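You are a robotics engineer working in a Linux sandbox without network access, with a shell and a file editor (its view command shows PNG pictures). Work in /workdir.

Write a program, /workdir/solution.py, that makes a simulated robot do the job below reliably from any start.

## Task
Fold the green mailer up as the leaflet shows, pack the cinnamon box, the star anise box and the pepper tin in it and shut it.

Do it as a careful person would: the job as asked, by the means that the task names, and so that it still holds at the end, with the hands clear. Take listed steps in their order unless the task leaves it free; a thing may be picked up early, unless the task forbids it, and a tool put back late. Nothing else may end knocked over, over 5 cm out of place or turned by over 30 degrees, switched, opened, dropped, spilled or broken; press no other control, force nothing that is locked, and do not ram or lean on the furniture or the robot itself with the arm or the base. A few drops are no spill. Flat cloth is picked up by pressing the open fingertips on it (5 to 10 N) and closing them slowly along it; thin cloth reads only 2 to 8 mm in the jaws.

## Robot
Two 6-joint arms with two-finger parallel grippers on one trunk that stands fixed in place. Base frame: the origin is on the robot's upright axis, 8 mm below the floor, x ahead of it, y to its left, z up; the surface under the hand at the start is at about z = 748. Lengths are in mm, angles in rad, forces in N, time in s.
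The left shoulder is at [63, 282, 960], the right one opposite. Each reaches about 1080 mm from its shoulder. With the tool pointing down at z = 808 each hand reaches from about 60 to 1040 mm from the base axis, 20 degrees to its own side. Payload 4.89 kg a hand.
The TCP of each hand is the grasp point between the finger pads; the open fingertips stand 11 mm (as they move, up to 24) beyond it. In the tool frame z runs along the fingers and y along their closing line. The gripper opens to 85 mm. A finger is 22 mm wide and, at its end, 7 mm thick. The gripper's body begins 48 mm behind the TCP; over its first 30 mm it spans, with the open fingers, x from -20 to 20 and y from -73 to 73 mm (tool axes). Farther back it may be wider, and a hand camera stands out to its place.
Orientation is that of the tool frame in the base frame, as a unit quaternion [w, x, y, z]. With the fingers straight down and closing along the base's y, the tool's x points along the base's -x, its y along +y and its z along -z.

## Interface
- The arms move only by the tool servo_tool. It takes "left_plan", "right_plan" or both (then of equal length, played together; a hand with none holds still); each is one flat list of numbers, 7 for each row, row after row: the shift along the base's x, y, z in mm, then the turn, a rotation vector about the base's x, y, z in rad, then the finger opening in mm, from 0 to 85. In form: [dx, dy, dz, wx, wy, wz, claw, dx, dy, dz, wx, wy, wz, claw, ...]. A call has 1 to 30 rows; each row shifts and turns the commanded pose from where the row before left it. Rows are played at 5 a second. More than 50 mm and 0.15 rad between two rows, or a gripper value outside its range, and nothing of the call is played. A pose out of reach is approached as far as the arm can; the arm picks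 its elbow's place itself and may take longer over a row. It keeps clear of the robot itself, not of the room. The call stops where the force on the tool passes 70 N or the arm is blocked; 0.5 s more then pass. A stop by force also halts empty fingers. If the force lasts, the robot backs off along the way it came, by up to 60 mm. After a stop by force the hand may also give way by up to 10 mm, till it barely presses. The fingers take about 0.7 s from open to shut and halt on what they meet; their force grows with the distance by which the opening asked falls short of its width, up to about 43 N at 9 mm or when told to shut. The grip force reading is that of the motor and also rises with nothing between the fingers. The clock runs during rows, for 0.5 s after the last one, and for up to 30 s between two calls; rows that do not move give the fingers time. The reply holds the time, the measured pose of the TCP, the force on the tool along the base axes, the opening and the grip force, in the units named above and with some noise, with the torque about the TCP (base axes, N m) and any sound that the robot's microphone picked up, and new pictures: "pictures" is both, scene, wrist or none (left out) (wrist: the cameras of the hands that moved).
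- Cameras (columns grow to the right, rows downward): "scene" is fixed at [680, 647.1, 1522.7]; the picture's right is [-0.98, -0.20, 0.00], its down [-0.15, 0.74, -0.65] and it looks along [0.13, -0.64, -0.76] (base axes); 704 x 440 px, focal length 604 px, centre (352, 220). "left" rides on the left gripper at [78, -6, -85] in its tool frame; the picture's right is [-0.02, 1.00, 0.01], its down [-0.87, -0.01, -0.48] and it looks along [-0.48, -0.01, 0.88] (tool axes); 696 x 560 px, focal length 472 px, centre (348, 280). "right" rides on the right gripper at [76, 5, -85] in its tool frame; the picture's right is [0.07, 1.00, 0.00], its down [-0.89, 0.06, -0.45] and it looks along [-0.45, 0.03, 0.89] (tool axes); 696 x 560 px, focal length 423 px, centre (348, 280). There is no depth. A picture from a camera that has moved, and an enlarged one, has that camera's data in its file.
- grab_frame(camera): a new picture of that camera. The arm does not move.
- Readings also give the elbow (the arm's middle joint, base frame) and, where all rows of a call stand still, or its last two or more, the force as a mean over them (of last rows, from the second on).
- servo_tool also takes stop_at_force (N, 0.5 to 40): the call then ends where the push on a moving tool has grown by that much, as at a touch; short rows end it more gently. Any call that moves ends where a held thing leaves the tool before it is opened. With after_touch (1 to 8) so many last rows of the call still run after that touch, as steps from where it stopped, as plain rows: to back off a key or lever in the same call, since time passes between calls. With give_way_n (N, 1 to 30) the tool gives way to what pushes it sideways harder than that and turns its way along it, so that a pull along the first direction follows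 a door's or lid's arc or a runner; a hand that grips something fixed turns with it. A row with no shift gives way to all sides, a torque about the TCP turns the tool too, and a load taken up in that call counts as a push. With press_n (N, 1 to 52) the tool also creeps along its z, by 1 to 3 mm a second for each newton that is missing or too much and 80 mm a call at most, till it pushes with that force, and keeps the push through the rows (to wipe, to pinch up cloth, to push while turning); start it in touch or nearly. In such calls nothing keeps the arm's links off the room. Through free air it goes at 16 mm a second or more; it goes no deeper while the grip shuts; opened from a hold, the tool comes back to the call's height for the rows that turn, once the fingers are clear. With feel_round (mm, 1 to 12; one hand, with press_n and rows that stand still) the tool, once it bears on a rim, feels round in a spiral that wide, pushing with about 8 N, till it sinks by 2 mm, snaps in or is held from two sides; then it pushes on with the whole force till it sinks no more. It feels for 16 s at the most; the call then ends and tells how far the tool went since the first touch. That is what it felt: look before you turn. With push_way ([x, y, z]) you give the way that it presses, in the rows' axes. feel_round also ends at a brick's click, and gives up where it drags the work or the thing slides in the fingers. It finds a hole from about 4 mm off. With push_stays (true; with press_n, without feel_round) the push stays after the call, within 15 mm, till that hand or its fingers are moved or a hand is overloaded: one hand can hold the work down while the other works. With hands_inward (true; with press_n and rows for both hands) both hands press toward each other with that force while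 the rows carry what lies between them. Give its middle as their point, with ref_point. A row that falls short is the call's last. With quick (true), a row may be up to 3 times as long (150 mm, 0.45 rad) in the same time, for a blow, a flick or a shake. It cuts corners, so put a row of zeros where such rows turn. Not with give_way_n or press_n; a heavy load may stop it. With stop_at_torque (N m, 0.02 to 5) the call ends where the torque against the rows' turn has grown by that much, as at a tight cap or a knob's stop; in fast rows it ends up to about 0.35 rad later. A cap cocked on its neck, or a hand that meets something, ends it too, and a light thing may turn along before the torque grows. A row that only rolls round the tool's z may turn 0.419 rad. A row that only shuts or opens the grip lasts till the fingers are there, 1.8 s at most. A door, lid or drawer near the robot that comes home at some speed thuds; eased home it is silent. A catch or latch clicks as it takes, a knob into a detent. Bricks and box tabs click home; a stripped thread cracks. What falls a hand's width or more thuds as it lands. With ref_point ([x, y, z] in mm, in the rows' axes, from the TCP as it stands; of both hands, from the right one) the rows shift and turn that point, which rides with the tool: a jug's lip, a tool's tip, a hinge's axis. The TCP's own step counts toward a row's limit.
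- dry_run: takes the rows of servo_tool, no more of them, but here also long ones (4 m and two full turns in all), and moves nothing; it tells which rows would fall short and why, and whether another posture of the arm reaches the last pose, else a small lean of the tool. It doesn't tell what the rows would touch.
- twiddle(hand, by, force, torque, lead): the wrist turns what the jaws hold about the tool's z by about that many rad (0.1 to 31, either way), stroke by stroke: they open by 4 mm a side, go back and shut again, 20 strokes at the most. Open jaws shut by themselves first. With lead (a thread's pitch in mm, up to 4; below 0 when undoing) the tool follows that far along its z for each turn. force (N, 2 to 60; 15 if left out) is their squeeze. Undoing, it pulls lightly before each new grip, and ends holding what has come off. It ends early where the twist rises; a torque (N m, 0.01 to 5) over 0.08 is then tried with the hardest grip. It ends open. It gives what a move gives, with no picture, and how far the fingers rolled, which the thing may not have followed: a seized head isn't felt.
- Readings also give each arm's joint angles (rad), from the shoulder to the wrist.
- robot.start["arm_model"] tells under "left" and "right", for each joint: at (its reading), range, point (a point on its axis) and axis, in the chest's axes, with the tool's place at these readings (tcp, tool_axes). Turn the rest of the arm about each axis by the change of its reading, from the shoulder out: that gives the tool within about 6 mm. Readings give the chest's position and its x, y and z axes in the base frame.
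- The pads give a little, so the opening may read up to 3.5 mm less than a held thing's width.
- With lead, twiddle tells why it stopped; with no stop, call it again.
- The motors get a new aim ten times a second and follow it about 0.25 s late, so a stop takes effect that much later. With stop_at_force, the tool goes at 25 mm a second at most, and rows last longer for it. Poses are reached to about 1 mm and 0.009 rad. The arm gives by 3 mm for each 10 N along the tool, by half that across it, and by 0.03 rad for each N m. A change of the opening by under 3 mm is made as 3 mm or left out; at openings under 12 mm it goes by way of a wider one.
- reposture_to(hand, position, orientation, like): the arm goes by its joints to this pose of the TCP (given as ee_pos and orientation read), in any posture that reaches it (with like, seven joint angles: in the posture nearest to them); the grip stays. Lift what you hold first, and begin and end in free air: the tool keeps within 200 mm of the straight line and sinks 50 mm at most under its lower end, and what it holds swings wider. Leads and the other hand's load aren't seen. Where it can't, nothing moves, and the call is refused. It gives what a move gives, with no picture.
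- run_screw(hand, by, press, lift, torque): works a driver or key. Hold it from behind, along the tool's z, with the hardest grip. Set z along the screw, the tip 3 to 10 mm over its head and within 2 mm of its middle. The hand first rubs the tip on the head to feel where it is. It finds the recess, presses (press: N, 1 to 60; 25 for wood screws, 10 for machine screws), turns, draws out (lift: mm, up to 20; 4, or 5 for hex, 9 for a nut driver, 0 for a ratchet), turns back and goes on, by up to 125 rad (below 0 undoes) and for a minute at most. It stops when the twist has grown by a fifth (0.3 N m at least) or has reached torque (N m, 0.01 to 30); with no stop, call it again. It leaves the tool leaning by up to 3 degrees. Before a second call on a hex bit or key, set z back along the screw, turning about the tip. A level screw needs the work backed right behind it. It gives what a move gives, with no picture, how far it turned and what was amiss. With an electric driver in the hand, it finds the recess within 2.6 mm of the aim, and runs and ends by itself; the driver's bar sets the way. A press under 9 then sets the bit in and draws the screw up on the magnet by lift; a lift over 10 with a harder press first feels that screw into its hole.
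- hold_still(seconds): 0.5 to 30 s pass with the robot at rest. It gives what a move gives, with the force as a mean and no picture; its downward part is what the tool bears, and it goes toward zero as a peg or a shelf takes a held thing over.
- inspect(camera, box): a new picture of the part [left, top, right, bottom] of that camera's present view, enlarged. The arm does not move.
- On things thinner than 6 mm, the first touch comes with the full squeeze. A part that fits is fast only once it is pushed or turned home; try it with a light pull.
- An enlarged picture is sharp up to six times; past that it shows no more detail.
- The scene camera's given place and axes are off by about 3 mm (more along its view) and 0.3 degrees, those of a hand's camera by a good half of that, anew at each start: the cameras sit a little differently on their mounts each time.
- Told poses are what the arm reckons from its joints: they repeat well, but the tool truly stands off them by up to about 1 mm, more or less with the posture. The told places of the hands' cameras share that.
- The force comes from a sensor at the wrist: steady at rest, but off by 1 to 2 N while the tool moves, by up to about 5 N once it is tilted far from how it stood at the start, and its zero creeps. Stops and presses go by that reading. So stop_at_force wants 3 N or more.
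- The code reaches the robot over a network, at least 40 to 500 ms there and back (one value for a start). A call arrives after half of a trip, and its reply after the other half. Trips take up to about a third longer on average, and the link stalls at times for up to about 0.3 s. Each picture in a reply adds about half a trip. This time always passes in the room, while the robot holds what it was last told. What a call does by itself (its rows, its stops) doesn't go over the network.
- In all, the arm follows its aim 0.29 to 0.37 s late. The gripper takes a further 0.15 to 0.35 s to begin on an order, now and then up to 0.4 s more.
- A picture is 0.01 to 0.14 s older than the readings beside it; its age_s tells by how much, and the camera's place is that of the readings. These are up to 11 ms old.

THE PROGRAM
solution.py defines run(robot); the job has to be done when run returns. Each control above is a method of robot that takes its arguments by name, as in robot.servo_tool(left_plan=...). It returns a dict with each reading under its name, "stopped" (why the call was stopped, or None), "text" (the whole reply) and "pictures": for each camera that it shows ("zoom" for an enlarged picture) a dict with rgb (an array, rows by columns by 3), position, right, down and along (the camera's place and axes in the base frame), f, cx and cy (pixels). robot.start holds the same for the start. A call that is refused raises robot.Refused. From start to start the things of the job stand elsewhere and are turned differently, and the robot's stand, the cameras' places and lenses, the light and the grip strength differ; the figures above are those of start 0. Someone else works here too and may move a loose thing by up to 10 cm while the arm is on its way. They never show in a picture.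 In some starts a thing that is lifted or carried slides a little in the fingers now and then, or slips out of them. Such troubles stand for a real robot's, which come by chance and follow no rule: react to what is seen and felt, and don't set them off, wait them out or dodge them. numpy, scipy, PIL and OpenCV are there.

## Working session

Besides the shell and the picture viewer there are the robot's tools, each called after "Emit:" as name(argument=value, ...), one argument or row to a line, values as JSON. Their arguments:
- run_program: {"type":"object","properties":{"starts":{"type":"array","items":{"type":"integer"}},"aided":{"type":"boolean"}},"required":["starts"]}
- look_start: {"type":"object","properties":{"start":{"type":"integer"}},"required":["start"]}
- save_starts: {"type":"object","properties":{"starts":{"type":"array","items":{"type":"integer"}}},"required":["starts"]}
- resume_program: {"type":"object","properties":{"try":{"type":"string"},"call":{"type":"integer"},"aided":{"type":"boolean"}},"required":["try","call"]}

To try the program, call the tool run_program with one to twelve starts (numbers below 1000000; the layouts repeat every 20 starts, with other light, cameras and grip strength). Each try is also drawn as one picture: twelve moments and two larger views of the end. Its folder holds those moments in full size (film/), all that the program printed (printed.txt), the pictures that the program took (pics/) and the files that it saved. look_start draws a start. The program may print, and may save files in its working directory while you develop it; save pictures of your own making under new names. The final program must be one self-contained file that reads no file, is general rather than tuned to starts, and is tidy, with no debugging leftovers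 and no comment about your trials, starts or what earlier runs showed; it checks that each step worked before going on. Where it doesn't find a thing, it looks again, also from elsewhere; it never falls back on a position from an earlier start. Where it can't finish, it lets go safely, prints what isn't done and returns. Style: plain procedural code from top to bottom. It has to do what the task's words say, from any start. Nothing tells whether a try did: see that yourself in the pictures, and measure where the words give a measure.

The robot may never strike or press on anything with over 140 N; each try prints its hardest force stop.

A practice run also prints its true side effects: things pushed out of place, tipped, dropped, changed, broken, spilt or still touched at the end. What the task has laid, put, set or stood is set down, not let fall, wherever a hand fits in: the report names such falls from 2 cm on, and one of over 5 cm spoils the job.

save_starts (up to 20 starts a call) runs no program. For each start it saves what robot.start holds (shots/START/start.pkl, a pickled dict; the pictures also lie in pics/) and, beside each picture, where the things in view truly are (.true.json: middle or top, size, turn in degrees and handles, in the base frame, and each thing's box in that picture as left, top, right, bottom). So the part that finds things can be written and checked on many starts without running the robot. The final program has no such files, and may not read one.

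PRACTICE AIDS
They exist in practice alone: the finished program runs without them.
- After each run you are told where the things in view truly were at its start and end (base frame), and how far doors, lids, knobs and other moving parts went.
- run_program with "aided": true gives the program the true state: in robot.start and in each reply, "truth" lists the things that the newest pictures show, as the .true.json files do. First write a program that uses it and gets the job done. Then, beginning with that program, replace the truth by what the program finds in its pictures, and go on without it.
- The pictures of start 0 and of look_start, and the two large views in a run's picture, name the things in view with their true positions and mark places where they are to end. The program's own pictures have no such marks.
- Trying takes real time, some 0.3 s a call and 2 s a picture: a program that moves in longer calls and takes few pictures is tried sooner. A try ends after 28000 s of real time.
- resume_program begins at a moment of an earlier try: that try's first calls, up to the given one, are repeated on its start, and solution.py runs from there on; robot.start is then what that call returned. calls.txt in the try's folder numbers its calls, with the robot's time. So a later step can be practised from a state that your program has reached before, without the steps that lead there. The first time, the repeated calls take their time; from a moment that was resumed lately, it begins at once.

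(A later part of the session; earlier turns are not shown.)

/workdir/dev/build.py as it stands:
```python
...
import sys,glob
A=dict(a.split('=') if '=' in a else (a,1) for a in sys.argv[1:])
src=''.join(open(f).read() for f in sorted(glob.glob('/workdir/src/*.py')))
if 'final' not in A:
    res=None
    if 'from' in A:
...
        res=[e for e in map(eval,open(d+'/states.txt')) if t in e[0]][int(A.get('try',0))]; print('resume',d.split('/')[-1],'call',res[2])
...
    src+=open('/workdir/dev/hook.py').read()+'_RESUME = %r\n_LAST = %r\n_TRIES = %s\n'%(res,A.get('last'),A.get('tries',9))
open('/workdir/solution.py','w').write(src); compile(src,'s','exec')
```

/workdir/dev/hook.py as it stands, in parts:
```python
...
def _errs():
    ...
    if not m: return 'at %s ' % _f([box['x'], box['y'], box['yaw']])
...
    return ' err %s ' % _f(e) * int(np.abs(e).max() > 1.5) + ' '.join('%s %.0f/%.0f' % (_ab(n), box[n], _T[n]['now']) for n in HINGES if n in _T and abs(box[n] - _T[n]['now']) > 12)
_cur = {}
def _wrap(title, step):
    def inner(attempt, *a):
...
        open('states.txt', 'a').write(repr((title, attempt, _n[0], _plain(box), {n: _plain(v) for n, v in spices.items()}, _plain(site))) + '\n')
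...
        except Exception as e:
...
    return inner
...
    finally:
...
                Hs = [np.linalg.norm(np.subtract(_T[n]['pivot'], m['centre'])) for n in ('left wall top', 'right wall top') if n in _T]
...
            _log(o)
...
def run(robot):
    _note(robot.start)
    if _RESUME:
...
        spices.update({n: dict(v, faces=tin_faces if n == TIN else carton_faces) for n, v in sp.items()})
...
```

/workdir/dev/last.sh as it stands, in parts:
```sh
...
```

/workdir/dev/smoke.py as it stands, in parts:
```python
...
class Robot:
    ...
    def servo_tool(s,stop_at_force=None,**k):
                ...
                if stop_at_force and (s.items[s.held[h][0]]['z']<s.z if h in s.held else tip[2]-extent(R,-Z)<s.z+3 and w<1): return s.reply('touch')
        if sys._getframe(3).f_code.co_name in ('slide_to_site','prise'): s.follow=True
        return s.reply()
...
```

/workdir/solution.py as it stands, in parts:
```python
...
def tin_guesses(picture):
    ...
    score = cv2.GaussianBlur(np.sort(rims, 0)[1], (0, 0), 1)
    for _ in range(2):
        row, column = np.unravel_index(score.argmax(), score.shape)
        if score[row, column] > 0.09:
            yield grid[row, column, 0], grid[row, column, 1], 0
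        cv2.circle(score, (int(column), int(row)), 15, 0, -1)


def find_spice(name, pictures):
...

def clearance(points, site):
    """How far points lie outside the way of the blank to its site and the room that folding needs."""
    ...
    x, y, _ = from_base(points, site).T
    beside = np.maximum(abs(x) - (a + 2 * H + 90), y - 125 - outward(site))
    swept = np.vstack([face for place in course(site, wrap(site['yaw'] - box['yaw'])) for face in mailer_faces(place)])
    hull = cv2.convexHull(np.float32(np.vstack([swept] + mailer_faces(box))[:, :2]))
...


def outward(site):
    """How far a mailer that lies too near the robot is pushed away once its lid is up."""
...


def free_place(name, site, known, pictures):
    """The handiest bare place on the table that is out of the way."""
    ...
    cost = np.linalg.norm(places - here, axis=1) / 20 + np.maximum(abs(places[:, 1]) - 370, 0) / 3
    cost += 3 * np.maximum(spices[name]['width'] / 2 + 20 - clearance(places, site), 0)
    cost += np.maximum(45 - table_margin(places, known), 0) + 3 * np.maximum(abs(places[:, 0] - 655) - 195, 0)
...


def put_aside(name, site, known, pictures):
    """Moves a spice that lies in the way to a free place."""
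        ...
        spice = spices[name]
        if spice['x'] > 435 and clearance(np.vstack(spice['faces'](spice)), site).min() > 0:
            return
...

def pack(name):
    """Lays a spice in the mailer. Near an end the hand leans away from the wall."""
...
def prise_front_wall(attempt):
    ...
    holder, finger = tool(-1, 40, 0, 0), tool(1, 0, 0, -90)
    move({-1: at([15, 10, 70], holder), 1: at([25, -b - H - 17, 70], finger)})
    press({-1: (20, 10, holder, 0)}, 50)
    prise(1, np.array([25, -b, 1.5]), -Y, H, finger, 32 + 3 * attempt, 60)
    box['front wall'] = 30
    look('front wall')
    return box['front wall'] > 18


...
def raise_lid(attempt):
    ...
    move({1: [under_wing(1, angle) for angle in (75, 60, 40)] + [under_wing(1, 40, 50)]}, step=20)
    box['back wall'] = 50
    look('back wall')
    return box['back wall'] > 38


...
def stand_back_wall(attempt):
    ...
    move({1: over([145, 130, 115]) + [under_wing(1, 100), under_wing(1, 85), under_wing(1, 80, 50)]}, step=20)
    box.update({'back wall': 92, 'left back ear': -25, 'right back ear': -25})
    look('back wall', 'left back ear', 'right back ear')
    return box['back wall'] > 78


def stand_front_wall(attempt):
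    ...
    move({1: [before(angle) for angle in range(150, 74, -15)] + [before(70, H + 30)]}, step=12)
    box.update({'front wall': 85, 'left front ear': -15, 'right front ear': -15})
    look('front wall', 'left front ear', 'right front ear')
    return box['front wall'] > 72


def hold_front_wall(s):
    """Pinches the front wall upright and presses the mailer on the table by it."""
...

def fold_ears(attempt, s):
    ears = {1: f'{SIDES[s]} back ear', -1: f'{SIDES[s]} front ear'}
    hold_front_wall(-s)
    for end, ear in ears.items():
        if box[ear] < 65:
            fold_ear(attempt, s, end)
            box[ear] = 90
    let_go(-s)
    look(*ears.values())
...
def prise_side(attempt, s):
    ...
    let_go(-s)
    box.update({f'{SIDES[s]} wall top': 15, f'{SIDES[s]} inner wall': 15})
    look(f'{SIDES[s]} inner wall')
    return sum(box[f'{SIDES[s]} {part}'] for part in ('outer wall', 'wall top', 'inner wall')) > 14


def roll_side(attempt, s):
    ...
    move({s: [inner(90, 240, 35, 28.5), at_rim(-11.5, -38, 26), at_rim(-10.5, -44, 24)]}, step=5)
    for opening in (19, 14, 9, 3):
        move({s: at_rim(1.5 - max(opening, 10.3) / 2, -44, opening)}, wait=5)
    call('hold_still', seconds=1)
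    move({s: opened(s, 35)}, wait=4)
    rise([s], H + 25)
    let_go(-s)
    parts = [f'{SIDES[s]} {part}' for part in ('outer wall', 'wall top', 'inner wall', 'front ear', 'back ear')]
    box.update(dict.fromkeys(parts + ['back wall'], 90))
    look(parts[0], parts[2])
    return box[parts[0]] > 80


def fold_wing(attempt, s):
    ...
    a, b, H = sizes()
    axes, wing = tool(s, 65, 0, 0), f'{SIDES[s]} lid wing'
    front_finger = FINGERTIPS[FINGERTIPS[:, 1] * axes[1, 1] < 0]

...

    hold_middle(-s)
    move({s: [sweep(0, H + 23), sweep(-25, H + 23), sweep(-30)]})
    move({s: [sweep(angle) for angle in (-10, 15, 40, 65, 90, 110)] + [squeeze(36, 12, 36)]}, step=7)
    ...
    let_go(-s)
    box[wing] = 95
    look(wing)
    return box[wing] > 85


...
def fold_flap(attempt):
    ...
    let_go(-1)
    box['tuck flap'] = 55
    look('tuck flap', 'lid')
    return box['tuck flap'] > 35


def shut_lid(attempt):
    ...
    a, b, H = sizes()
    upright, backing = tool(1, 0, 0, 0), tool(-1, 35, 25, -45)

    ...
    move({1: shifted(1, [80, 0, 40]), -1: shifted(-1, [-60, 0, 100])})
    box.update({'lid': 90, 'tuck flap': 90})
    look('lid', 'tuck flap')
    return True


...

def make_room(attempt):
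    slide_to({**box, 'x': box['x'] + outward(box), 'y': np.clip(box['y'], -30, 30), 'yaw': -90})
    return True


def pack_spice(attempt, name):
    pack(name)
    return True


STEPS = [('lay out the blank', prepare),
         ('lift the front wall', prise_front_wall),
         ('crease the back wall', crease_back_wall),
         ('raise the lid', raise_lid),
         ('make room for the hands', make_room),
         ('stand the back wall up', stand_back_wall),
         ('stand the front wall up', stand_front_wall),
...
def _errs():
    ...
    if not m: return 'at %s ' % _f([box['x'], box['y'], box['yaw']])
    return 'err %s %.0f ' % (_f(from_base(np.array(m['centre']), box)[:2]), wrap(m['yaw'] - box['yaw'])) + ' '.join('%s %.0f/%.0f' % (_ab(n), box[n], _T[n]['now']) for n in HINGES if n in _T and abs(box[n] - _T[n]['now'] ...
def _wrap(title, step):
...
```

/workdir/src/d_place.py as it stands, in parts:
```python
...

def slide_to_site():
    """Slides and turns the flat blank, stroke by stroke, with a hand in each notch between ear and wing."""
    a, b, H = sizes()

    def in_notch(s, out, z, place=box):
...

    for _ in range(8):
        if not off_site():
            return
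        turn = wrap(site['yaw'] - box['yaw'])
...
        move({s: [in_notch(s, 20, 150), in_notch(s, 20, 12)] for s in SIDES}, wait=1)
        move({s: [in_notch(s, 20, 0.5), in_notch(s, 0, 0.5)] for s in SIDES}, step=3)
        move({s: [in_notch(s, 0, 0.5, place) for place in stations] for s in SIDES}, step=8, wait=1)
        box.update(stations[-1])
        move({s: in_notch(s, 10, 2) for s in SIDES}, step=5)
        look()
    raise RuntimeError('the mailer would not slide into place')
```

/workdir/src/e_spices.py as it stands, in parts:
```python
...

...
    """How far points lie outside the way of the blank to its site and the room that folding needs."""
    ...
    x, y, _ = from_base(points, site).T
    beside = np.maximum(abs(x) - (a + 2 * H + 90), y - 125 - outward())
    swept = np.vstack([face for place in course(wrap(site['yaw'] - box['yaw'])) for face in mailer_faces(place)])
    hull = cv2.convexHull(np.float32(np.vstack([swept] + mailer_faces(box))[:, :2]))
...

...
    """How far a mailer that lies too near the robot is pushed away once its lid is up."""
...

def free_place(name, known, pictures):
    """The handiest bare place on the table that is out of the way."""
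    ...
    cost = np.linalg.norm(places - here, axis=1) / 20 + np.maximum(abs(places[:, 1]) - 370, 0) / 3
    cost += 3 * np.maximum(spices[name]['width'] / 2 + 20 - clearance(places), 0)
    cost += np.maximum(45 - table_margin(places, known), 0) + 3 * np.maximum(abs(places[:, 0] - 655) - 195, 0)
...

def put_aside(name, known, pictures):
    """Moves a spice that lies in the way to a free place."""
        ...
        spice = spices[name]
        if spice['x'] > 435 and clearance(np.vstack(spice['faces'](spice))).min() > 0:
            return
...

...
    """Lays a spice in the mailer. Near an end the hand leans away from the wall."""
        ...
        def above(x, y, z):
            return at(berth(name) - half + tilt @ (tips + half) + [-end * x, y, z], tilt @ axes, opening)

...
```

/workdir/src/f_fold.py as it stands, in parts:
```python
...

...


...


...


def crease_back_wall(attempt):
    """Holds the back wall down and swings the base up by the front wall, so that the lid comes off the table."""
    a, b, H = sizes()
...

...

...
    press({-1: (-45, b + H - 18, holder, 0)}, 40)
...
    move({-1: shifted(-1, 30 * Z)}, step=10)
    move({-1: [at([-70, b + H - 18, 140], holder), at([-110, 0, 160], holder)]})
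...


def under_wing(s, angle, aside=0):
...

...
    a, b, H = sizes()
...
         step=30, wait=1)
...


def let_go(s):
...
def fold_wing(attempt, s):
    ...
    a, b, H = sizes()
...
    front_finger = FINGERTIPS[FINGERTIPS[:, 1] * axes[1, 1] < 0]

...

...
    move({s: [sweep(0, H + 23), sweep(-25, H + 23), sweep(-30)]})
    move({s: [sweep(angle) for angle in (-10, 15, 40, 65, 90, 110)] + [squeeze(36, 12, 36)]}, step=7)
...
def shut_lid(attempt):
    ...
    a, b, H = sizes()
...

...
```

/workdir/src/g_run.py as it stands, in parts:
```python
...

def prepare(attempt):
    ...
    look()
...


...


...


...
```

```bash
cd /workdir; python3 - <<'E'
import sys; sys.path.insert(0,'/workdir/dev')
from rep import *
redef('slide_to_site','''
def slide_to_site():
    """Slides and turns the flat blank, stroke by stroke, with a hand in each notch between ear and wing."""
    a, b, H = sizes()

    def in_notch(s, out, z, place=box):
        return at([s * facing * (a + 13 + out), b + H + 10 + out / 5, z],
                  rot(Z, 90 - 90 * facing) @ tool(s, 3, 0, -90), 0, place)

    for _ in range(8):
        if not off_site():
            return
        turn = wrap(site['yaw'] - box['yaw'])
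        facing = 1 if abs(turn) < 95 else -1
        stations = course(turn) if facing > 0 else course(turn - 88 * np.sign(turn))[:-1]
        move({s: [in_notch(s, 20, 150), in_notch(s, 20, 12)] for s in SIDES}, wait=1)
        move({s: [in_notch(s, 20, 0.5), in_notch(s, 0, 0.5)] for s in SIDES}, step=3)
        move({s: [in_notch(s, 0, 0.5, place) for place in stations] for s in SIDES}, step=8, wait=1)
        box.update(stations[-1])
        move({s: in_notch(s, 10, 2) for s in SIDES}, step=5)
        look()
    raise RuntimeError('the mailer would not slide into place')
''')
rep("def clearance(points, site):","def clearance(points):")
rep("outward(site))","outward())"); rep("def outward(site):","def outward():")
rep("course(site, wrap","course(wrap")
rep("def free_place(name, site, known","def free_place(name, known"); rep("clearance(places, site)","clearance(places)")
rep("def put_aside(name, site, known","def put_aside(name, known"); rep("(spice)), site).min()","(spice))).min()"); rep("free_place(name, site, known","free_place(name, known")
# ---- folding steps without their own checks
rep("""    move({-1: at([15, 10, 70], holder), 1""","""    slide_to_site()
    move({-1: at([15, 10, 70], holder), 1""")
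rep("""    box['front wall'] = 30
    look('front wall')
    return box['front wall'] > 18
""","")
redef('crease_back_wall','''
def at_front_wall(y, z, opening=0):
    return at([35, y - box['b'], z], tool(1, 15, 0, 0), opening)


def scoop_front_wall():
    """Gets a finger under the half raised front wall, stands the wall up and pinches it."""
    H = box['H']
    move({1: at_front_wall(15 - H, H + 30, 60)})
    move({1: [at_front_wall(y, z, 60) for y, z in ((20 - H, 12), (35 - H, 14), (0, H - 27))]}, step=10)
    move({1: at_front_wall(0, H - 27)}, wait=4)


def release_front_wall():
    """Follows the front wall as it springs back, so that it doesn't push the mailer away."""
    H = box['H']
    move({1: [at_front_wall(-opening / 2, H - 27, opening) for opening in (12, 24, 36, 48, 60)]}, step=6, wait=1)
    move({1: at_front_wall(-30, H + 30, 60)}, step=20)


def crease_back_wall(attempt):
    """Holds the back wall down and swings the base up by the front wall, so that the lid comes off the table."""
    a, b, H = sizes()
    holder = tool(-1, 40, 5, 0)

    def swung(angles):
        return [at_front_wall(2 * b * (1 - c), H - 27 + 2 * b * n) for c, n in map(cs, angles)]

    move({-1: at([-45, b + H - 18, 25], holder)})
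    press({-1: (-45, b + H - 18, holder, 0)}, 40)
    scoop_front_wall()
    move({1: swung(range(10, 61, 10))}, step=10)
    call('hold_still', seconds=4 + 5 * attempt)
    move({1: swung([50, 40, 32])}, step=10)
    move({-1: shifted(-1, 30 * Z)}, step=10)
    move({-1: [at([-70, b + H - 18, 140], holder), at([-110, 0, 160], holder)]})
    move({1: swung([20, 10, 0])}, step=15)
    release_front_wall()
''')
rep("""    box['back wall'] = 50
    look('back wall')
    return box['back wall'] > 38
""",'''

def make_room(attempt):
    """With the lid up, a mailer that lies too near the robot for the hands can go nearer to the leaflet."""
    if not attempt:
        site['x'] += outward()
    if off_site():
        holder = tool(-1, 40, 0, 0)
        move({-1: at([-box['a'] - 30, 0, 100], holder)})
        press({-1: (-box['a'] - 30, 0, holder, 0)}, 30)
        scoop_front_wall()
        rise([-1], 60)
        box.update(site)
        move({1: at_front_wall(0, box['H'] - 26)}, step=8)
        release_front_wall()
''')
rep("""    box.update({'back wall': 92, 'left back ear': -25, 'right back ear': -25})
    look('back wall', 'left back ear', 'right back ear')
    return box['back wall'] > 78
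""","")
rep("""    box.update({'front wall': 85, 'left front ear': -15, 'right front ear': -15})
    look('front wall', 'left front ear', 'right front ear')
    return box['front wall'] > 72
""","")
redef('hold_middle','')
redef('hold_front_wall','''
def hold_front_wall(s, middle=False):
    """Pinches the front wall upright, brings the mailer back to its site and presses it on the table."""
    a, b, H = sizes()
    axes, x, z = (tool(s, 20, 0, 0), 0, H - 25) if middle else (tool(s, 42, 0, 0), s * (a - 56), H - 15)
    move({s: [at([x, y - b, height], axes, 30 if middle else 50) for y, height in ((-30, H + 40), (-2, H + 20), (-2, z))]},
         step=30, wait=1)
    move({s: at([x, -b, z], axes)}, wait=4)
    if reading(s, 'gripper_width') < 1.5:
        raise RuntimeError('the front wall is not between the fingers')
    if off_site():
        box.update(site)
        move({s: at([x, -b, z + 1], axes)}, step=6)
    move({s: at([x, -b, z - (6 if middle else 9)], axes)}, step=2, wait=1)
''')
rep("    hold_middle(-s)\n","    hold_front_wall(-s, middle=True)\n")
redef('fold_ears','''
def fold_ears(attempt, s):
    hold_front_wall(-s)
    for end, ear in ((1, 'back ear'), (-1, 'front ear')):
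        if box[f'{SIDES[s]} {ear}'] < 80:
            fold_ear(attempt, s, end)
    let_go(-s)
''')
rep("""    box.update({f'{SIDES[s]} wall top': 15, f'{SIDES[s]} inner wall': 15})
    look(f'{SIDES[s]} inner wall')
    return sum(box[f'{SIDES[s]} {part}'] for part in ('outer wall', 'wall top', 'inner wall')) > 14
""","")
rep("""    for opening in (19, 14, 9, 3):
        move({s: at_rim(1.5 - max(opening, 10.3) / 2, -44, opening)}, wait=5)
    call('hold_still', seconds=1)
""","""    for _ in range(2):
        for opening in (19, 14, 9, 3):
            move({s: at_rim(1.5 - max(opening, 10.3) / 2, -44, opening)}, wait=5)
        call('hold_still', seconds=1)
        if link['clicks'] > clicks:
            break
""")
rep("""    parts = [f'{SIDES[s]} {part}' for part in ('outer wall', 'wall top', 'inner wall', 'front ear', 'back ear')]
    box.update(dict.fromkeys(parts + ['back wall'], 90))
    look(parts[0], parts[2])
    return box[parts[0]] > 80
""","")
rep("    axes, wing = tool(s, 65, 0, 0), f'{SIDES[s]} lid wing'\n","    axes = tool(s, 65, 0, 0)\n")
rep("""    box[wing] = 95
    look(wing)
    return box[wing] > 85
""","")
rep("""    box['tuck flap'] = 55
    look('tuck flap', 'lid')
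    return box['tuck flap'] > 35
""","")
rep("""    box.update({'lid': 90, 'tuck flap': 90})
    look('lid', 'tuck flap')
    return True
""","")
rep("upright, backing = tool(1, 0, 0, 0), tool(-1, 35, 25, -45)","upright, backing = tool(1, 0, 0, 0), tool(-1, 45, 22, -45)")
open('/workdir/src/g_run.py','w').write('''# ---------------------------------------------------------------- the job

def prepare(attempt):
    """Finds everything and clears the spices out of the way."""
    pictures = survey()
    look()
    for name in LOOKS:
        if not find_spice(name, pictures):
            seek(name)
    known = np.vstack([face for thing in (box, *spices.values()) for face in thing['faces'](thing)])
    choose_site(known)
    for name in sorted(LOOKS, key=lambda name: -abs(spices[name]['y'])):
        put_aside(name, known, pictures)


def on_side(s, **angles):
    return {f"{SIDES[s]} {part.replace('_', ' ')}": angle for part, angle in angles.items()}


def steps():
    """Each step's title, the hinge angles that it is to leave, its action and that action's arguments."""
    return [
        ('find the mailer and the spices', {}, prepare),
        ('lift the front wall', {'front wall': 30}, prise_front_wall),
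        ('crease the back wall', {'back wall': 28, 'front wall': 47}, crease_back_wall),
        ('raise the lid', {'back wall': 48}, raise_lid),
        ('make room for the hands', {}, make_room),
        ('stand the back wall up', {'back wall': 90, 'left back ear': -25, 'right back ear': -25}, stand_back_wall),
        ('stand the front wall up', {'front wall': 83, 'left front ear': -15, 'right front ear': -15}, stand_front_wall),
        *[(f'fold the {SIDES[s]} ears in', on_side(s, back_ear=90, front_ear=90), fold_ears, s) for s in (1, -1)],
        *[step for s in (-1, 1) for step in (
            (f'lift the {SIDES[s]} side', on_side(s, inner_wall=25), prise_side, s),
            (f'roll and lock the {SIDES[s]} side',
             {**on_side(s, outer_wall=90, wall_top=81, inner_wall=98), 'front wall': 90, 'back wall': 90}, roll_side, s))],
        *[(f'pack the {name}', {}, pack, name) for name in (ANISE, TIN, CINNAMON)],
        ('fold the right wing', on_side(1, lid_wing=95), fold_wing, 1),
        ('fold the tuck flap', {'tuck flap': 52}, fold_flap),
        ('fold the left wing', on_side(-1, lid_wing=95), fold_wing, -1),
        ('shut the lid', {'lid': 90, 'tuck flap': 90}, shut_lid)]


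def achieve(title, angles, action, *arguments):
    """Tries a step till the mailer looks as it should."""
    for attempt in range(3):
        try:
            action(attempt, *arguments)
            finished = True
        except (RuntimeError, link['robot'].Refused) as trouble:
            print(f'Trouble in trying to {title}: {trouble}')
            withdraw()
            finished = False
        box.update(angles)
        look(*angles)
        if finished and all(box[hinge] > angle - 14 for hinge, angle in angles.items() if angle > 0):
            return
    raise RuntimeError(f'the tries to {title} failed')


def run(robot):
    link.update(robot=robot, reply=robot.start, clicks=0)
    aim.update({s: measured(s) for s in SIDES})
    remaining = steps()
    try:
        while remaining:
            achieve(*remaining[0])
            remaining.pop(0)
    except (RuntimeError, robot.Refused) as trouble:
        print(f'Stopped, since {trouble}. Not done:', ', '.join(step[0] for step in remaining))
        withdraw()
''')
rep("def pack(name):","def pack(attempt, name):")
E
python3 - <<'E'
h=open('/workdir/dev/hook.py').read()
i=h.index('def _wrap')
h=h[:i]+'''_cur = {}
def _wrap(title, step):
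    def inner(attempt, *a):
        if attempt >= _TRIES: raise SystemExit
        open('states.txt', 'a').write(repr((title, attempt, _n[0], _plain(box), {n: _plain(v) for n, v in spices.items()}, _plain(site))) + '\\n')
        _cur.update(n=_n[0], before=dict(_seen), name=step.__name__, a=a, attempt=attempt)
        try: step(attempt, *a)
        except Exception as e:
            _log('  EXC', repr(e)[:110], *['%s:%d' % (f.name, f.lineno) for f in _tb.extract_tb(e.__traceback__)][1:]); raise
    return inner
_look = look
def look(*d, **k):
    try: _look(*d, **k)
    finally:
        if _sys._getframe(1).f_code.co_name == 'achieve':
            a = _cur['a']; m = _T.get('green mailer')
            ch = ' '.join('%s=%.0f' % (k, v) for k, v in _seen.items() if abs(v - _cur['before'].get(k, 0)) > 4) if _T else ' '.join('%s~%.0f' % (_ab(k), box[k]) for k in d)
            o = '%s%s%s @%d ' % (_cur['name'], ''.join(' %s' % str(x)[:4] for x in a), ' AGAIN' * _cur['attempt'], _cur['n']) + ch + ' |' + _errs()
            if _cur['name'] == 'prepare':
                o += ' site %s abH %s' % (_f([site.get('x', 0), site.get('y', 0)]), np.array(sizes()))
                Hs = [np.linalg.norm(np.subtract(_T[n]['pivot'], m['centre'])) for n in ('left wall top', 'right wall top') if n in _T]
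                if m: o += ' off %s' % np.array([*np.array(sizes()) - [*np.array(m['size'][:2]) / 2, np.mean(Hs) - m['size'][0] / 2], box['z'] - m['foot_top_z'][0]])
            if _cur['name'] == 'pack' and a[0] in _T:
                t = _T[a[0]]; o += ' lies %s yaw %.0f tilt %d aim %s' % (_f(np.subtract(t['centre'], m['centre']) @ rot(Z, m['yaw'])), wrap(t['yaw'] - m['yaw'] - 90, 180) * (a[0] != TIN), t['tilt'], _f(berth(a[0])[:2]))
            _log(o)
_run = run; _steps = steps
def steps():
    S = _steps()
    if _RESUME: del S[:[e[0] for e in S].index(_RESUME[0])]
    if _LAST: del S[[_LAST in e[0] for e in S].index(True) + 1:]
    return [(t, g, _wrap(t, f), *a) for t, g, f, *a in S]
def run(robot):
    _note(robot.start)
    if _RESUME:
        title, _, _n[0], b, sp, st = _RESUME; box.update(b, faces=mailer_faces); site.update(st)
        spices.update({n: dict(v, faces=tin_faces if n == TIN else carton_faces) for n, v in sp.items()})
    try: _run(robot)
    except SystemExit: pass
    except Exception: _log('  CRASH', _tb.format_exc()[-600:])
    _log('end t=%.0f' % link['reply']['time'])
'''
h=h.replace("""    return 'err %s %.0f ' % (_f(from_base(np.array(m['centre']), box)[:2]), wrap(m['yaw'] - box['yaw'])) + ' '.join(""","""    e = [*from_base(np.array(m['centre']), box)[:2], wrap(m['yaw'] - box['yaw'])]
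    return ' err %s ' % _f(e) * int(np.abs(e).max() > 1.5) + ' '.join(""")
open('/workdir/dev/hook.py','w').write(h)
open('/workdir/dev/build.py','w').write('''"""build.py [final] | [last=<title part>] [from=<run>.<start>:<title part>] [try=k] [tries=n] [add=file]"""
import sys,glob
A=dict(a.split('=') if '=' in a else (a,1) for a in sys.argv[1:])
src=''.join(open(f).read() for f in sorted(glob.glob('/workdir/src/*.py')))
if 'final' not in A:
    res=None
    if 'from' in A:
        n,t=A['from'].split(':'); n,st=n.split('.'); d='/workdir/runs/%03d_start%s'%(int(n),st)
        res=[e for e in map(eval,open(d+'/states.txt')) if t in e[0]][int(A.get('try',0))]; print('resume',d.split('/')[-1],'call',res[2])
    if 'add' in A: src+=open(A['add']).read()
    src+=open('/workdir/dev/hook.py').read()+'_RESUME = %r\\n_LAST = %r\\n_TRIES = %s\\n'%(res,A.get('last'),A.get('tries',9))
open('/workdir/solution.py','w').write(src); compile(src,'s','exec')
''')
E
sed -i "s/in ('slide_to','prise')/in ('slide_to_site','prise')/" dev/smoke.py
export OMP_NUM_THREADS=1; (python3 dev/smoke.py 1 > /tmp/s1.txt 2>&1 &) ; python3 dev/smoke.py 17 2>&1 | tail -8; sleep 20; tail -8 /tmp/s1.txt
```

```text
17 t=867 calls=334 pics=77 end 700 -19 ik prise_front_wall>slide_to_site:14=0; low prise_front_wall>slide_to_site:14=-157;
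1 t=890 calls=341 pics=79 end 558 -20
```

```bash
cd /workdir; sed -i 's/in_notch(s, 20, 150)/in_notch(s, 20, 60)/' src/d_place.py; python3 - <<'E'
import sys; sys.path.insert(0,'/workdir/dev')
from rep import *
rep("+ [-end * x, y, z], tilt","+ [end * (4 - x), y, z], tilt")
E
python3 dev/build.py
```

```text
(no output)
```

Emit:
run_program(
  starts=[1,5,6,17],
  aided=true,
)

```text
start 1: the program ran to its end; ended at 1057 s after 501 calls; force stops 1, the hardest at 70 N; side effects: none; picture: runs/043_start1/film.png
truly, at the start (base frame, mm): green mailer middle [675.0, -47.0, 737.0], turned 58.0 degrees; cinnamon box middle [544.0, 247.0, 743.0], turned -175.0 degrees; green mailer inside top [671.0, -44.0, 738.0], turned 58.0 degrees; star anise box middle [827.0, -248.0, 745.0], turned -85.0 degrees; pepper tin middle [691.0, 184.0, 744.0], turned 67.0 degrees; green mailer left inner wall middle [579.0, -201.0, 737.0], turned to 0.0 degrees (shut 90.0, open 0.0); green mailer right lid wing middle [590.0, 127.0, 737.0], turned to 0.0 degrees (shut 90.0, open 0.0); green mailer left wall top middle [594.0, -176.0, 737.0], turned to -0.0 degrees (shut 90.0, open 0.0); green mailer left outer wall middle [611.0, -150.0, 737.0], turned to -0.0 degrees (shut 90.0, open 0.0); green mailer left front ear middle [683.0, -187.0, 737.0], turned to -0.0 degrees (shut 90.0, open 0.0); green mailer right back ear middle [667.0, 93.0, 737.0], turned to 0.0 degrees (shut 90.0, open 0.0); green mailer tuck flap middle [470.0, 81.0, 737.0], turned to -0.0 degrees (shut 90.0, open 0.0); green mailer left back ear middle [546.0, -100.0, 737.0], turned to 0.0 degrees (shut 90.0, open 0.0); green mailer lid middle [536.0, 40.0, 737.0], turned to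 -0.0 degrees (shut 90.0, open 0.0); green mailer back wall middle [605.0, -3.0, 737.0], turned to -0.0 degrees (shut 90.0, open 0.0); green mailer right inner wall middle [772.0, 107.0, 737.0], turned to -0.0 degrees (shut 90.0, open 0.0)
truly, at the end (base frame, mm): green mailer middle [570.0, -20.0, 737.0], turned -89.0 degrees; cinnamon box middle [577.0, -20.0, 746.0], turned -179.0 degrees; green mailer inside top [575.0, -20.0, 738.0], turned -89.0 degrees; star anise box middle [596.0, -68.0, 748.0], turned -178.0 degrees; green mailer tuck flap middle [514.0, -21.0, 848.0], turned to 49.3 degrees (shut 90.0, open 0.0); green mailer right lid wing middle [570.0, -102.0, 807.0], turned to 91.1 degrees (shut 90.0, open 0.0); green mailer left lid wing middle [568.0, 61.0, 807.0], turned to 92.5 degrees (shut 90.0, open 0.0); green mailer right wall top middle [571.0, -110.0, 792.0], turned to 80.4 degrees (shut 90.0, open 0.0); green mailer left wall top middle [569.0, 70.0, 792.0], turned to 80.5 degrees (shut 90.0, open 0.0); green mailer lid middle [581.0, -20.0, 823.0], turned to 53.3 degrees (shut 90.0, open 0.0); green mailer right outer wall middle [571.0, -114.0, 764.0], turned to 89.6 degrees (shut 90.0, open 0.0); green mailer right inner wall middle [571.0, -107.0, 766.0], turned to 98.8 degrees (shut 90.0, open 0.0); green mailer left outer wall middle [569.0, 74.0, 764.0], turned to 89.6 degrees (shut 90.0, open 0.0); green mailer left inner wall middle [569.0, 67.0, 766.0], turned to 98.6 degrees (shut 90.0, open 0.0); green mailer front wall middle [515.0, -21.0, 764.0], turned to 90.8 degrees (shut 90.0, open 0.0); green mailer back wall middle [625.0, -19.0, 764.0], turned to 91.2 degrees (shut 90.0, open 0.0)
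truly, parts that move: green mailer left inner wall turns from 90 (shut) to 0 (open) degrees: 0 at the start, 0 to 104 on the way, 98.6 at the end; green mailer right lid wing turns from 90 (shut) to 0 (open) degrees: 0 at the start, -0.4 to 172 on the way, 91.1 at the end; green mailer left wall top turns from 90 (shut) to 0 (open) degrees: -0 at the start, -0.4 to 98 on the way, 80.5 at the end; green mailer left outer wall turns from 90 (shut) to 0 (open) degrees: -0 at the start, -0.1 to 90.8 on the way, 89.6 at the end; green mailer left front ear turns from 90 (shut) to 0 (open) degrees: -0 at the start, -6.7 to 172 on the way, 89.5 at the end; green mailer right back ear turns from 90 (shut) to 0 (open) degrees: 0 at the start, -65.5 to 172 on the way, 89.5 at the end; green mailer tuck flap turns from 90 (shut) to 0 (open) degrees: -0 at the start, -0 to 101.4 on the way, 49.3 at the end; green mailer left back ear turns from 90 (shut) to 0 (open) degrees: 0 at the start, -65.5 to 172 on the way, 89.5 at the end
Trouble in trying to lift the front wall: stopped in row 6 (left hand): the force on the tool passed its limit at 70 N (the readings are from after the stop); the commanded pose is now the measured one
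Stopped, since the tries to shut the lid failed. Not done: shut the lid

start 5: the program ran to its end; ended at 909 s after 431 calls; force stops 0; side effects: none; picture: runs/043_start5/film.png
truly, at the start (base frame, mm): green mailer middle [354.0, 35.0, 743.0], turned -90.0 degrees; cinnamon box middle [360.0, 323.0, 751.0], turned -90.0 degrees; green mailer inside top [357.0, 35.0, 745.0], turned -90.0 degrees; star anise box middle [353.0, -318.0, 750.0], turned 71.0 degrees; pepper tin middle [523.0, 255.0, 751.0], turned -138.0 degrees; green mailer right lid wing middle [510.0, -64.0, 743.0], turned to 0.0 degrees (shut 90.0, open 0.0); green mailer right back ear middle [431.0, -74.0, 743.0], turned to 0.0 degrees (shut 90.0, open 0.0); green mailer tuck flap middle [583.0, 36.0, 743.0], turned to -0.0 degrees (shut 90.0, open 0.0); green mailer lid middle [509.0, 35.0, 743.0], turned to -0.0 degrees (shut 90.0, open 0.0); green mailer back wall middle [432.0, 35.0, 743.0], turned to -0.0 degrees (shut 90.0, open 0.0); mailer leaflet middle [774.0, 96.0, 874.0], turned -81.0 degrees; green mailer right wall top middle [354.0, -114.0, 743.0], turned to -0.0 degrees (shut 90.0, open 0.0); green mailer right outer wall middle [354.0, -83.0, 743.0], turned to -0.0 degrees (shut 90.0, open 0.0); green mailer left lid wing middle [509.0, 134.0, 743.0], turned to 0.0 degrees (shut 90.0, open 0.0); green mailer right inner wall middle [354.0, -144.0, 743.0], turned to -0.0 degrees (shut 90.0, open 0.0); green mailer left back ear middle [430.0, 144.0, 743.0], turned to 0.0 degrees (shut 90.0, open 0.0)
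truly, at the end (base frame, mm): green mailer right wall top middle [437.0, -69.0, 799.0], turned to 81.3 degrees (shut 90.0, open 0.0); green mailer left wall top middle [437.0, 106.0, 799.0], turned to 81.1 degrees (shut 90.0, open 0.0); green mailer right lid wing middle [439.0, -60.0, 776.0], turned to 91.5 degrees (shut 90.0, open 0.0); green mailer right outer wall middle [437.0, -72.0, 771.0], turned to 89.6 degrees (shut 90.0, open 0.0); green mailer left lid wing middle [438.0, 97.0, 776.0], turned to 91.6 degrees (shut 90.0, open 0.0); green mailer right inner wall middle [437.0, -65.0, 773.0], turned to 97.8 degrees (shut 90.0, open 0.0); green mailer left outer wall middle [437.0, 109.0, 771.0], turned to 89.6 degrees (shut 90.0, open 0.0); green mailer left inner wall middle [437.0, 102.0, 773.0], turned to 98.0 degrees (shut 90.0, open 0.0); green mailer lid middle [438.0, 18.0, 796.0], turned to 91.5 degrees (shut 90.0, open 0.0); green mailer front wall middle [386.0, 18.0, 770.0], turned to 89.3 degrees (shut 90.0, open 0.0); green mailer tuck flap middle [389.0, 18.0, 770.0], turned to 88.0 degrees (shut 90.0, open 0.0); green mailer back wall middle [488.0, 19.0, 771.0], turned to 91.2 degrees (shut 90.0, open 0.0); mailer leaflet middle [774.0, 96.0, 874.0], turned -81.0 degrees
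truly, parts that move: green mailer right lid wing turns from 90 (shut) to 0 (open) degrees: 0 at the start, 0 to 172 on the way, 91.5 at the end; green mailer right back ear turns from 90 (shut) to 0 (open) degrees: 0 at the start, -32.1 to 171 on the way, 89.5 at the end; green mailer tuck flap turns from 90 (shut) to 0 (open) degrees: -0 at the start, -1.1 to 109.4 on the way, 88 at the end; green mailer lid turns from 90 (shut) to 0 (open) degrees: -0 at the start, -24.8 to 91.5 on the way, 91.5 at the end; green mailer back wall turns from 90 (shut) to 0 (open) degrees: -0 at the start, -0 to 149.2 on the way, 91.2 at the end; green mailer right wall top turns from 90 (shut) to 0 (open) degrees: -0 at the start, -0 to 98.1 on the way, 81.3 at the end; green mailer right outer wall turns from 90 (shut) to 0 (open) degrees: -0 at the start, -0 to 91.1 on the way, 89.6 at the end; green mailer left lid wing turns from 90 (shut) to 0 (open) degrees: 0 at the start, 0 to 172 on the way, 91.6 at the end

start 6: the program ran to its end; ended at 1041 s after 499 calls; force stops 0; side effects: none; picture: runs/043_start6/film.png
truly, at the start (base frame, mm): green mailer middle [735.0, 25.0, 743.0], turned -75.0 degrees; cinnamon box middle [863.0, 254.0, 751.0], turned -160.0 degrees; green mailer inside top [739.0, 26.0, 745.0], turned -75.0 degrees; star anise box middle [631.0, 321.0, 750.0], turned 130.0 degrees; pepper tin middle [763.0, -349.0, 751.0], turned 84.0 degrees; green mailer right front ear middle [678.0, -96.0, 743.0], turned to -0.0 degrees (shut 90.0, open 0.0); green mailer front wall middle [650.0, 2.0, 743.0], turned to 0.0 degrees (shut 90.0, open 0.0); green mailer right outer wall middle [764.0, -83.0, 743.0], turned to -0.0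 degrees (shut 90.0, open 0.0); green mailer right wall top middle [772.0, -116.0, 743.0], turned to -0.0 degrees (shut 90.0, open 0.0); green mailer left inner wall middle [688.0, 197.0, 743.0], turned to -0.0 degrees (shut 90.0, open 0.0); green mailer right inner wall middle [781.0, -148.0, 743.0], turned to -0.0 degrees (shut 90.0, open 0.0); green mailer left wall top middle [697.0, 165.0, 743.0], turned to -0.0 degrees (shut 90.0, open 0.0); green mailer left front ear middle [625.0, 100.0, 743.0], turned to -0.0 degrees (shut 90.0, open 0.0); green mailer left outer wall middle [706.0, 132.0, 743.0], turned to -0.0 degrees (shut 90.0, open 0.0); green mailer right back ear middle [844.0, -51.0, 743.0], turned to 0.0 degrees (shut 90.0, open 0.0); green mailer back wall middle [820.0, 48.0, 743.0], turned to -0.0 degrees (shut 90.0, open 0.0)
truly, at the end (base frame, mm): green mailer middle [707.0, 16.0, 743.0], turned -89.0 degrees; green mailer left wall top middle [706.0, 93.0, 806.0], turned to 76.0 degrees (shut 90.0, open 0.0); green mailer right wall top middle [708.0, -61.0, 806.0], turned to 74.2 degrees (shut 90.0, open 0.0); green mailer left front ear middle [670.0, 92.0, 776.0], turned to 89.8 degrees (shut 90.0, open 0.0); green mailer right front ear middle [671.0, -61.0, 776.0], turned to 89.8 degrees (shut 90.0, open 0.0); green mailer left outer wall middle [706.0, 96.0, 774.0], turned to 89.7 degrees (shut 90.0, open 0.0); green mailer left lid wing middle [707.0, 84.0, 780.0], turned to 92.5 degrees (shut 90.0, open 0.0); green mailer left inner wall middle [706.0, 89.0, 777.0], turned to 103.1 degrees (shut 90.0, open 0.0); green mailer right outer wall middle [708.0, -64.0, 774.0], turned to 89.8 degrees (shut 90.0, open 0.0); green mailer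 right lid wing middle [709.0, -52.0, 780.0], turned to 92.2 degrees (shut 90.0, open 0.0); green mailer right inner wall middle [708.0, -57.0, 777.0], turned to 104.9 degrees (shut 90.0, open 0.0); green mailer front wall middle [646.0, 15.0, 773.0], turned to 81.8 degrees (shut 90.0, open 0.0); green mailer lid middle [707.0, 16.0, 803.0], turned to 91.1 degrees (shut 90.0, open 0.0); green mailer tuck flap middle [653.0, 15.0, 773.0], turned to 88.2 degrees (shut 90.0, open 0.0); green mailer back wall middle [764.0, 17.0, 774.0], turned to 91.2 degrees (shut 90.0, open 0.0)
truly, parts that move: green mailer right front ear turns from 90 (shut) to 0 (open) degrees: -0 at the start, -12.6 to 172 on the way, 89.8 at the end; green mailer front wall turns from 90 (shut) to 0 (open) degrees: 0 at the start, 0 to 142.5 on the way, 81.8 at the end; green mailer right outer wall turns from 90 (shut) to 0 (open) degrees: -0 at the start, -0.1 to 90.9 on the way, 89.8 at the end; green mailer right wall top turns from 90 (shut) to 0 (open) degrees: -0 at the start, -0 to 86.9 on the way, 74.2 at the end; green mailer left inner wall turns from 90 (shut) to 0 (open) degrees: -0 at the start, -0 to 109.5 on the way, 103.1 at the end; green mailer right inner wall turns from 90 (shut) to 0 (open) degrees: -0 at the start, -0 to 105 on the way, 104.9 at the end; green mailer left wall top turns from 90 (shut) to 0 (open) degrees: -0 at the start, -1.2 to 97.6 on the way, 76 at the end; green mailer left front ear turns from 90 (shut) to 0 (open) degrees: -0 at the start, -12.6 to 171.6 on the way, 89.8 at the end

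start 17: the program ran to its end; ended at 150 s after 69 calls; force stops 0; side effects: none; picture: runs/043_start17/film.png
truly, at the start (base frame, mm): green mailer middle [760.0, 12.0, 734.0], turned -160.0 degrees; cinnamon box middle [926.0, 184.0, 742.0], turned 139.0 degrees; green mailer inside top [762.0, 8.0, 735.0], turned -160.0 degrees; star anise box middle [528.0, -204.0, 741.0], turned 165.0 degrees; pepper tin middle [840.0, 263.0, 742.0], turned 31.0 degrees; green mailer front wall middle [732.0, 90.0, 734.0], turned to 0.0 degrees (shut 90.0, open 0.0); green mailer left front ear middle [837.0, 126.0, 734.0], turned to -0.0 degrees (shut 90.0, open 0.0); green mailer right front ear middle [628.0, 52.0, 734.0], turned to -0.0 degrees (shut 90.0, open 0.0); green mailer right inner wall middle [590.0, -49.0, 734.0], turned to -0.0 degrees (shut 90.0, open 0.0); green mailer right wall top middle [619.0, -38.0, 734.0], turned to -0.0 degrees (shut 90.0, open 0.0); green mailer right back ear middle [683.0, -102.0, 734.0], turned to 0.0 degrees (shut 90.0, open 0.0); green mailer right outer wall middle [648.0, -28.0, 734.0], turned to -0.0 degrees (shut 90.0, open 0.0); green mailer right lid wing middle [722.0, -177.0, 734.0], turned to 0.0 degrees (shut 90.0, open 0.0); green mailer left outer wall middle [872.0, 51.0, 734.0], turned to -0.0 degrees (shut 90.0, open 0.0); green mailer left wall top middle [901.0, 62.0, 734.0], turned to -0.0 degrees (shut 90.0, open 0.0); green mailer left inner wall middle [930.0, 72.0, 734.0], turned to -0.0 degrees (shut 90.0, open 0.0)
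truly, at the end (base frame, mm): green mailer middle [760.0, 12.0, 734.0], turned -160.0 degrees; cinnamon box middle [839.0, 404.0, 742.0], turned -180.0 degrees; green mailer inside top [762.0, 8.0, 735.0], turned -160.0 degrees; star anise box middle [620.0, -355.0, 741.0], turned -180.0 degrees; pepper tin middle [781.0, 315.0, 742.0], turned 31.0 degrees; green mailer left back ear middle [892.0, -28.0, 734.0], turned to 0.0 degrees (shut 90.0, open 0.0); green mailer left outer wall middle [872.0, 51.0, 734.0], turned to -0.0 degrees (shut 90.0, open 0.0); green mailer left wall top middle [901.0, 62.0, 734.0], turned to 0.0 degrees (shut 90.0, open 0.0); green mailer back wall middle [788.0, -67.0, 734.0], turned to -0.0 degrees (shut 90.0, open 0.0); green mailer left lid wing middle [909.0, -111.0, 734.0], turned to 0.0 degrees (shut 90.0, open 0.0); green mailer left inner wall middle [930.0, 72.0, 734.0], turned to 0.0 degrees (shut 90.0, open 0.0); green mailer lid middle [815.0, -144.0, 734.0], turned to 0.0 degrees (shut 90.0, open 0.0); green mailer left front ear middle [837.0, 126.0, 734.0], turned to 0.0 degrees (shut 90.0, open 0.0); green mailer front wall middle [732.0, 90.0, 734.0], turned to -0.0 degrees (shut 90.0, open 0.0); mailer leaflet middle [1085.0, -131.0, 865.0], turned -117.0 degrees; green mailer right back ear middle [683.0, -102.0, 734.0], turned to 0.0 degrees (shut 90.0, open 0.0)
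truly, parts that move: green mailer front wall turns from 90 (shut) to 0 (open) degrees: 0 at the start, 0 to 0 on the way, -0 at the end; green mailer left front ear turns from 90 (shut) to 0 (open) degrees: -0 at the start, -0 to -0 on the way, 0 at the end; green mailer right front ear turns from 90 (shut) to 0 (open) degrees: -0 at the start, -0 to -0 on the way, 0 at the end; green mailer right inner wall turns from 90 (shut) to 0 (open) degrees: -0 at the start, -0 to -0 on the way, 0 at the end; green mailer right wall top turns from 90 (shut) to 0 (open) degrees: -0 at the start, -0 to -0 on the way, 0 at the end; green mailer right back ear turns from 90 (shut) to 0 (open) degrees: 0 at the start, 0 to 0 on the way, 0 at the end; green mailer right outer wall turns from 90 (shut) to 0 (open) degrees: -0 at the start, -0 to -0 on the way, -0 at the end; green mailer right lid wing turns from 90 (shut) to 0 (open) degrees: 0 at the start, 0 to 0 on the way, 0 at the end
Trouble in trying to lift the front wall: a pose is out of reach
Stopped, since a pose is out of reach. Not done: lift the front wall, crease the back wall, raise the lid, make room for the hands, stand the back wall up, stand the front wall up, fold the right ears in, fold the left ears in, lift the left side, roll and lock the left side, lift the right side, roll and lock the right side, pack the star anise box, pack the pepper tin, pack the cinnamon box, fold the right wing, fold the tuck flap, fold the left wing, shut the lid
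```

```bash
cd /workdir; sh dev/last.sh 4 | cut -c1-200
```

```text
== runs/043_start1
prepare @0  | site 564 -20 abH [93.8 55.5 54.5] off [ 0.3 -0.  -0.7 -0.8]
  ! 72 slide_to_site stopped in row 6 (left hand): the force on the tool passed its limit at 70 N (the readings are from after the 
  EXC RuntimeError('stopped in row 6 (left hand): the force on the tool passed its limit at 70 N (the readings are f prise_front_wall:803 slide_to_site:603 move:229
prise_front_wall @60  |
prise_front_wall AGAIN @80 fw=30 |
crease_back_wall @107 fw=46 bw=26 |
raise_lid @127 bw=46 |
make_room @139  |
stand_back_wall @154 lbe=-36 bw=158 rbe=-36 |bw 98/158
stand_front_wall @169 fw=83 bw=96 |fw 118/83
fold_ears 1 @183 bw=80 rbe=95 rfe=93 |fw 118/83 bw 97/80
fold_ears -1 @200 lbe=95 bw=72 lfe=93 |fw 118/83 bw 95/73
prise_side -1 @217 liw=24 |fw 118/83 bw 95/74
  ! 259 roll_side ['heard: click']
roll_side -1 @235 lbe=90 fw=90 bw=91 low=88 liw=100 lwt=80 |
prise_side 1 @270 riw=23 |
roll_side 1 @287 rbe=89 riw=99 rwt=80 row=89 | err 0 -2 -0 
pack star @321  | lies 46 23 11 yaw 1 tilt 0 aim 46 24
pack pepp @346  | err 1 -2 -0  lies -49 28 10 yaw 0 tilt 0 aim -47 27
pack cinn @371  | err 1 -2 -0  lies 0 6 9 yaw 0 tilt 0 aim 1 4
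fold_wing 1 @396 rlw=92 |
fold_flap @410 tf=52 |tf 126/52
fold_wing -1 @427 llw=93 |tf 126/52
shut_lid @441 l=53 |
shut_lid AGAIN @461  |
  ! 485 shut_lid ['heard: click']
shut_lid AGAIN AGAIN @481  |
end t=1057
== runs/043_start17
prepare @0  | site 700 -20 abH [90.8 55.5 55.5] off [ 0.3  0.  -0.4 -1. ]
  ! 61 slide_to_site ['left hand out of reach, approached as far as the arm can: row 13 (row 13: joint 3 at its end (1 is at the shoulder); short by 9.0 mm and 0.017 rad)']
  EXC RuntimeError('a pose is out of reach') prise_front_wall:803 slide_to_site:601 move:229
  ! 65 withdraw ['left hand out of reach, approached as far as the arm can: row 4 (row 4: joint 3 at its end (1 is at the shoulder); short by 9.0 mm and 0.0 rad)']
  ! 69 withdraw ['left hand out of reach, approached as far as the arm can: row 4 (row 4: joint 3 at its end (1 is at the shoulder); short by 9.0 mm and 0.0 rad)']
  CRASH e is out of reach

During handling of the above exception, another exception occurred:

Traceback (most recent call last):
  File "solution.py", line 1247, in run
    try: _run(robot)
         ~~~~^^^^^^^
  File "solution.py", line 1172, in run
    withdraw()
    ~~~~~~~~^^
  File "solution.py", line 283, in withdraw
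    move({s: (aim[s][0] - 70 * aim[s][1][:, 2], *aim[s][1:])}, step=10)
    ~~~~^^^^^^^^^^^^^^^^^^^^^^^^^^^^^^^^^^^^^^^^^^^^^^^^^^^^^^^^^^^^^^^
  File "solution.py", line 229, in move
    raise RuntimeError(stopped or 'a pose is out of reach')
RuntimeError: a pose is out of reach

end t=150
== runs/043_start5
prepare @0  | site 354 20 abH [91.3 51.5 54.3] off [ 0.8  0.5 -0.7 -1.3]
prise_front_wall @60 fw=29 |
crease_back_wall @92 fw=46 bw=27 |
raise_lid @111 bw=44 |
make_room @122 fw=51 |
stand_back_wall @137 bw=149 l=-9 lbe=-16 rbe=-16 |bw 85/149
stand_front_wall @151 fw=83 bw=88 |fw 118/83
fold_ears 1 @164 bw=77 rbe=92 rfe=93 |fw 118/84
fold_ears -1 @181 bw=69 lbe=93 lfe=92 |fw 118/84 bw 83/69
prise_side -1 @197 liw=24 |fw 118/84 bw 83/70
  ! 233 roll_side ['heard: click']
roll_side -1 @215 fw=90 bw=88 low=88 liw=100 lwt=81 |
prise_side 1 @244 riw=21 |
  ! 280 roll_side ['heard: click']
roll_side 1 @262 row=88 riw=99 rwt=81 |
pack star @292  | lies 46 21 10 yaw 1 tilt 0 aim 44 20
pack pepp @317  | lies -44 22 11 yaw 0 tilt 0 aim -45 23
pack cinn @342  | lies 1 5 11 yaw 0 tilt 0 aim 1 4
fold_wing 1 @367 rlw=92 |
fold_flap @381 tf=51 |
fold_wing -1 @398 llw=92 |
shut_lid @412 l=92 tf=88 |
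end t=909
== runs/043_start6
prepare @0  | site 700 20 abH [80.2 57.  61.2] off [ 0.2 -0.  -0.7 -1.2]
prise_front_wall @46 fw=27 |
crease_back_wall @95 fw=46 bw=26 |fw 70/46
raise_lid @115 bw=44 |fw 70/46
make_room @127 fw=50 |fw 69/50
stand_back_wall @143 lbe=-28 rbe=-28 bw=155 |fw 70/50 bw 96/155
stand_front_wall @158 fw=85 bw=93 |fw 118/85
fold_ears 1 @172 rbe=95 bw=78 rfe=93 |fw 118/85 bw 94/78
fold_ears -1 @190 lbe=54 bw=87 lfe=92 |fw 118/85
fold_ears -1 AGAIN @207 lbe=99 bw=70 lfe=72 |fw 118/85 bw 88/70 lfe 90/72
prise_side -1 @221 liw=23 |fw 118/85 lfe 90/72
roll_side -1 @239 lbe=87 bw=91 lfe=87 |lbe 103/87 lwt -19/-1 liw 44/27
roll_side -1 AGAIN @273 fw=90 low=89 liw=103 lwt=76 |lbe 103/90
prise_side 1 @308 riw=23 |lbe 103/90
roll_side 1 @325 rbe=89 rlw=8 bw=83 riw=103 rwt=76 row=90 |lbe 103/90
pack star @360  |lbe 103/90 lies 42 25 10 yaw 0 tilt 0 aim 41 24
pack pepp @385  |lbe 103/90 lies -42 29 11 yaw 0 tilt 0 aim -44 28
pack cinn @410  |lbe 103/90 lies 0 4 11 yaw 0 tilt 0 aim -0 4
fold_wing 1 @435 rlw=92 fw=85 |lbe 103/90
fold_flap @449 fw=90 bw=89 tf=53 |lbe 103/90
fold_wing -1 @466 llw=92 |lbe 103/90
shut_lid @480 l=91 fw=82 tf=88 |lbe 103/90
end t=1040
```

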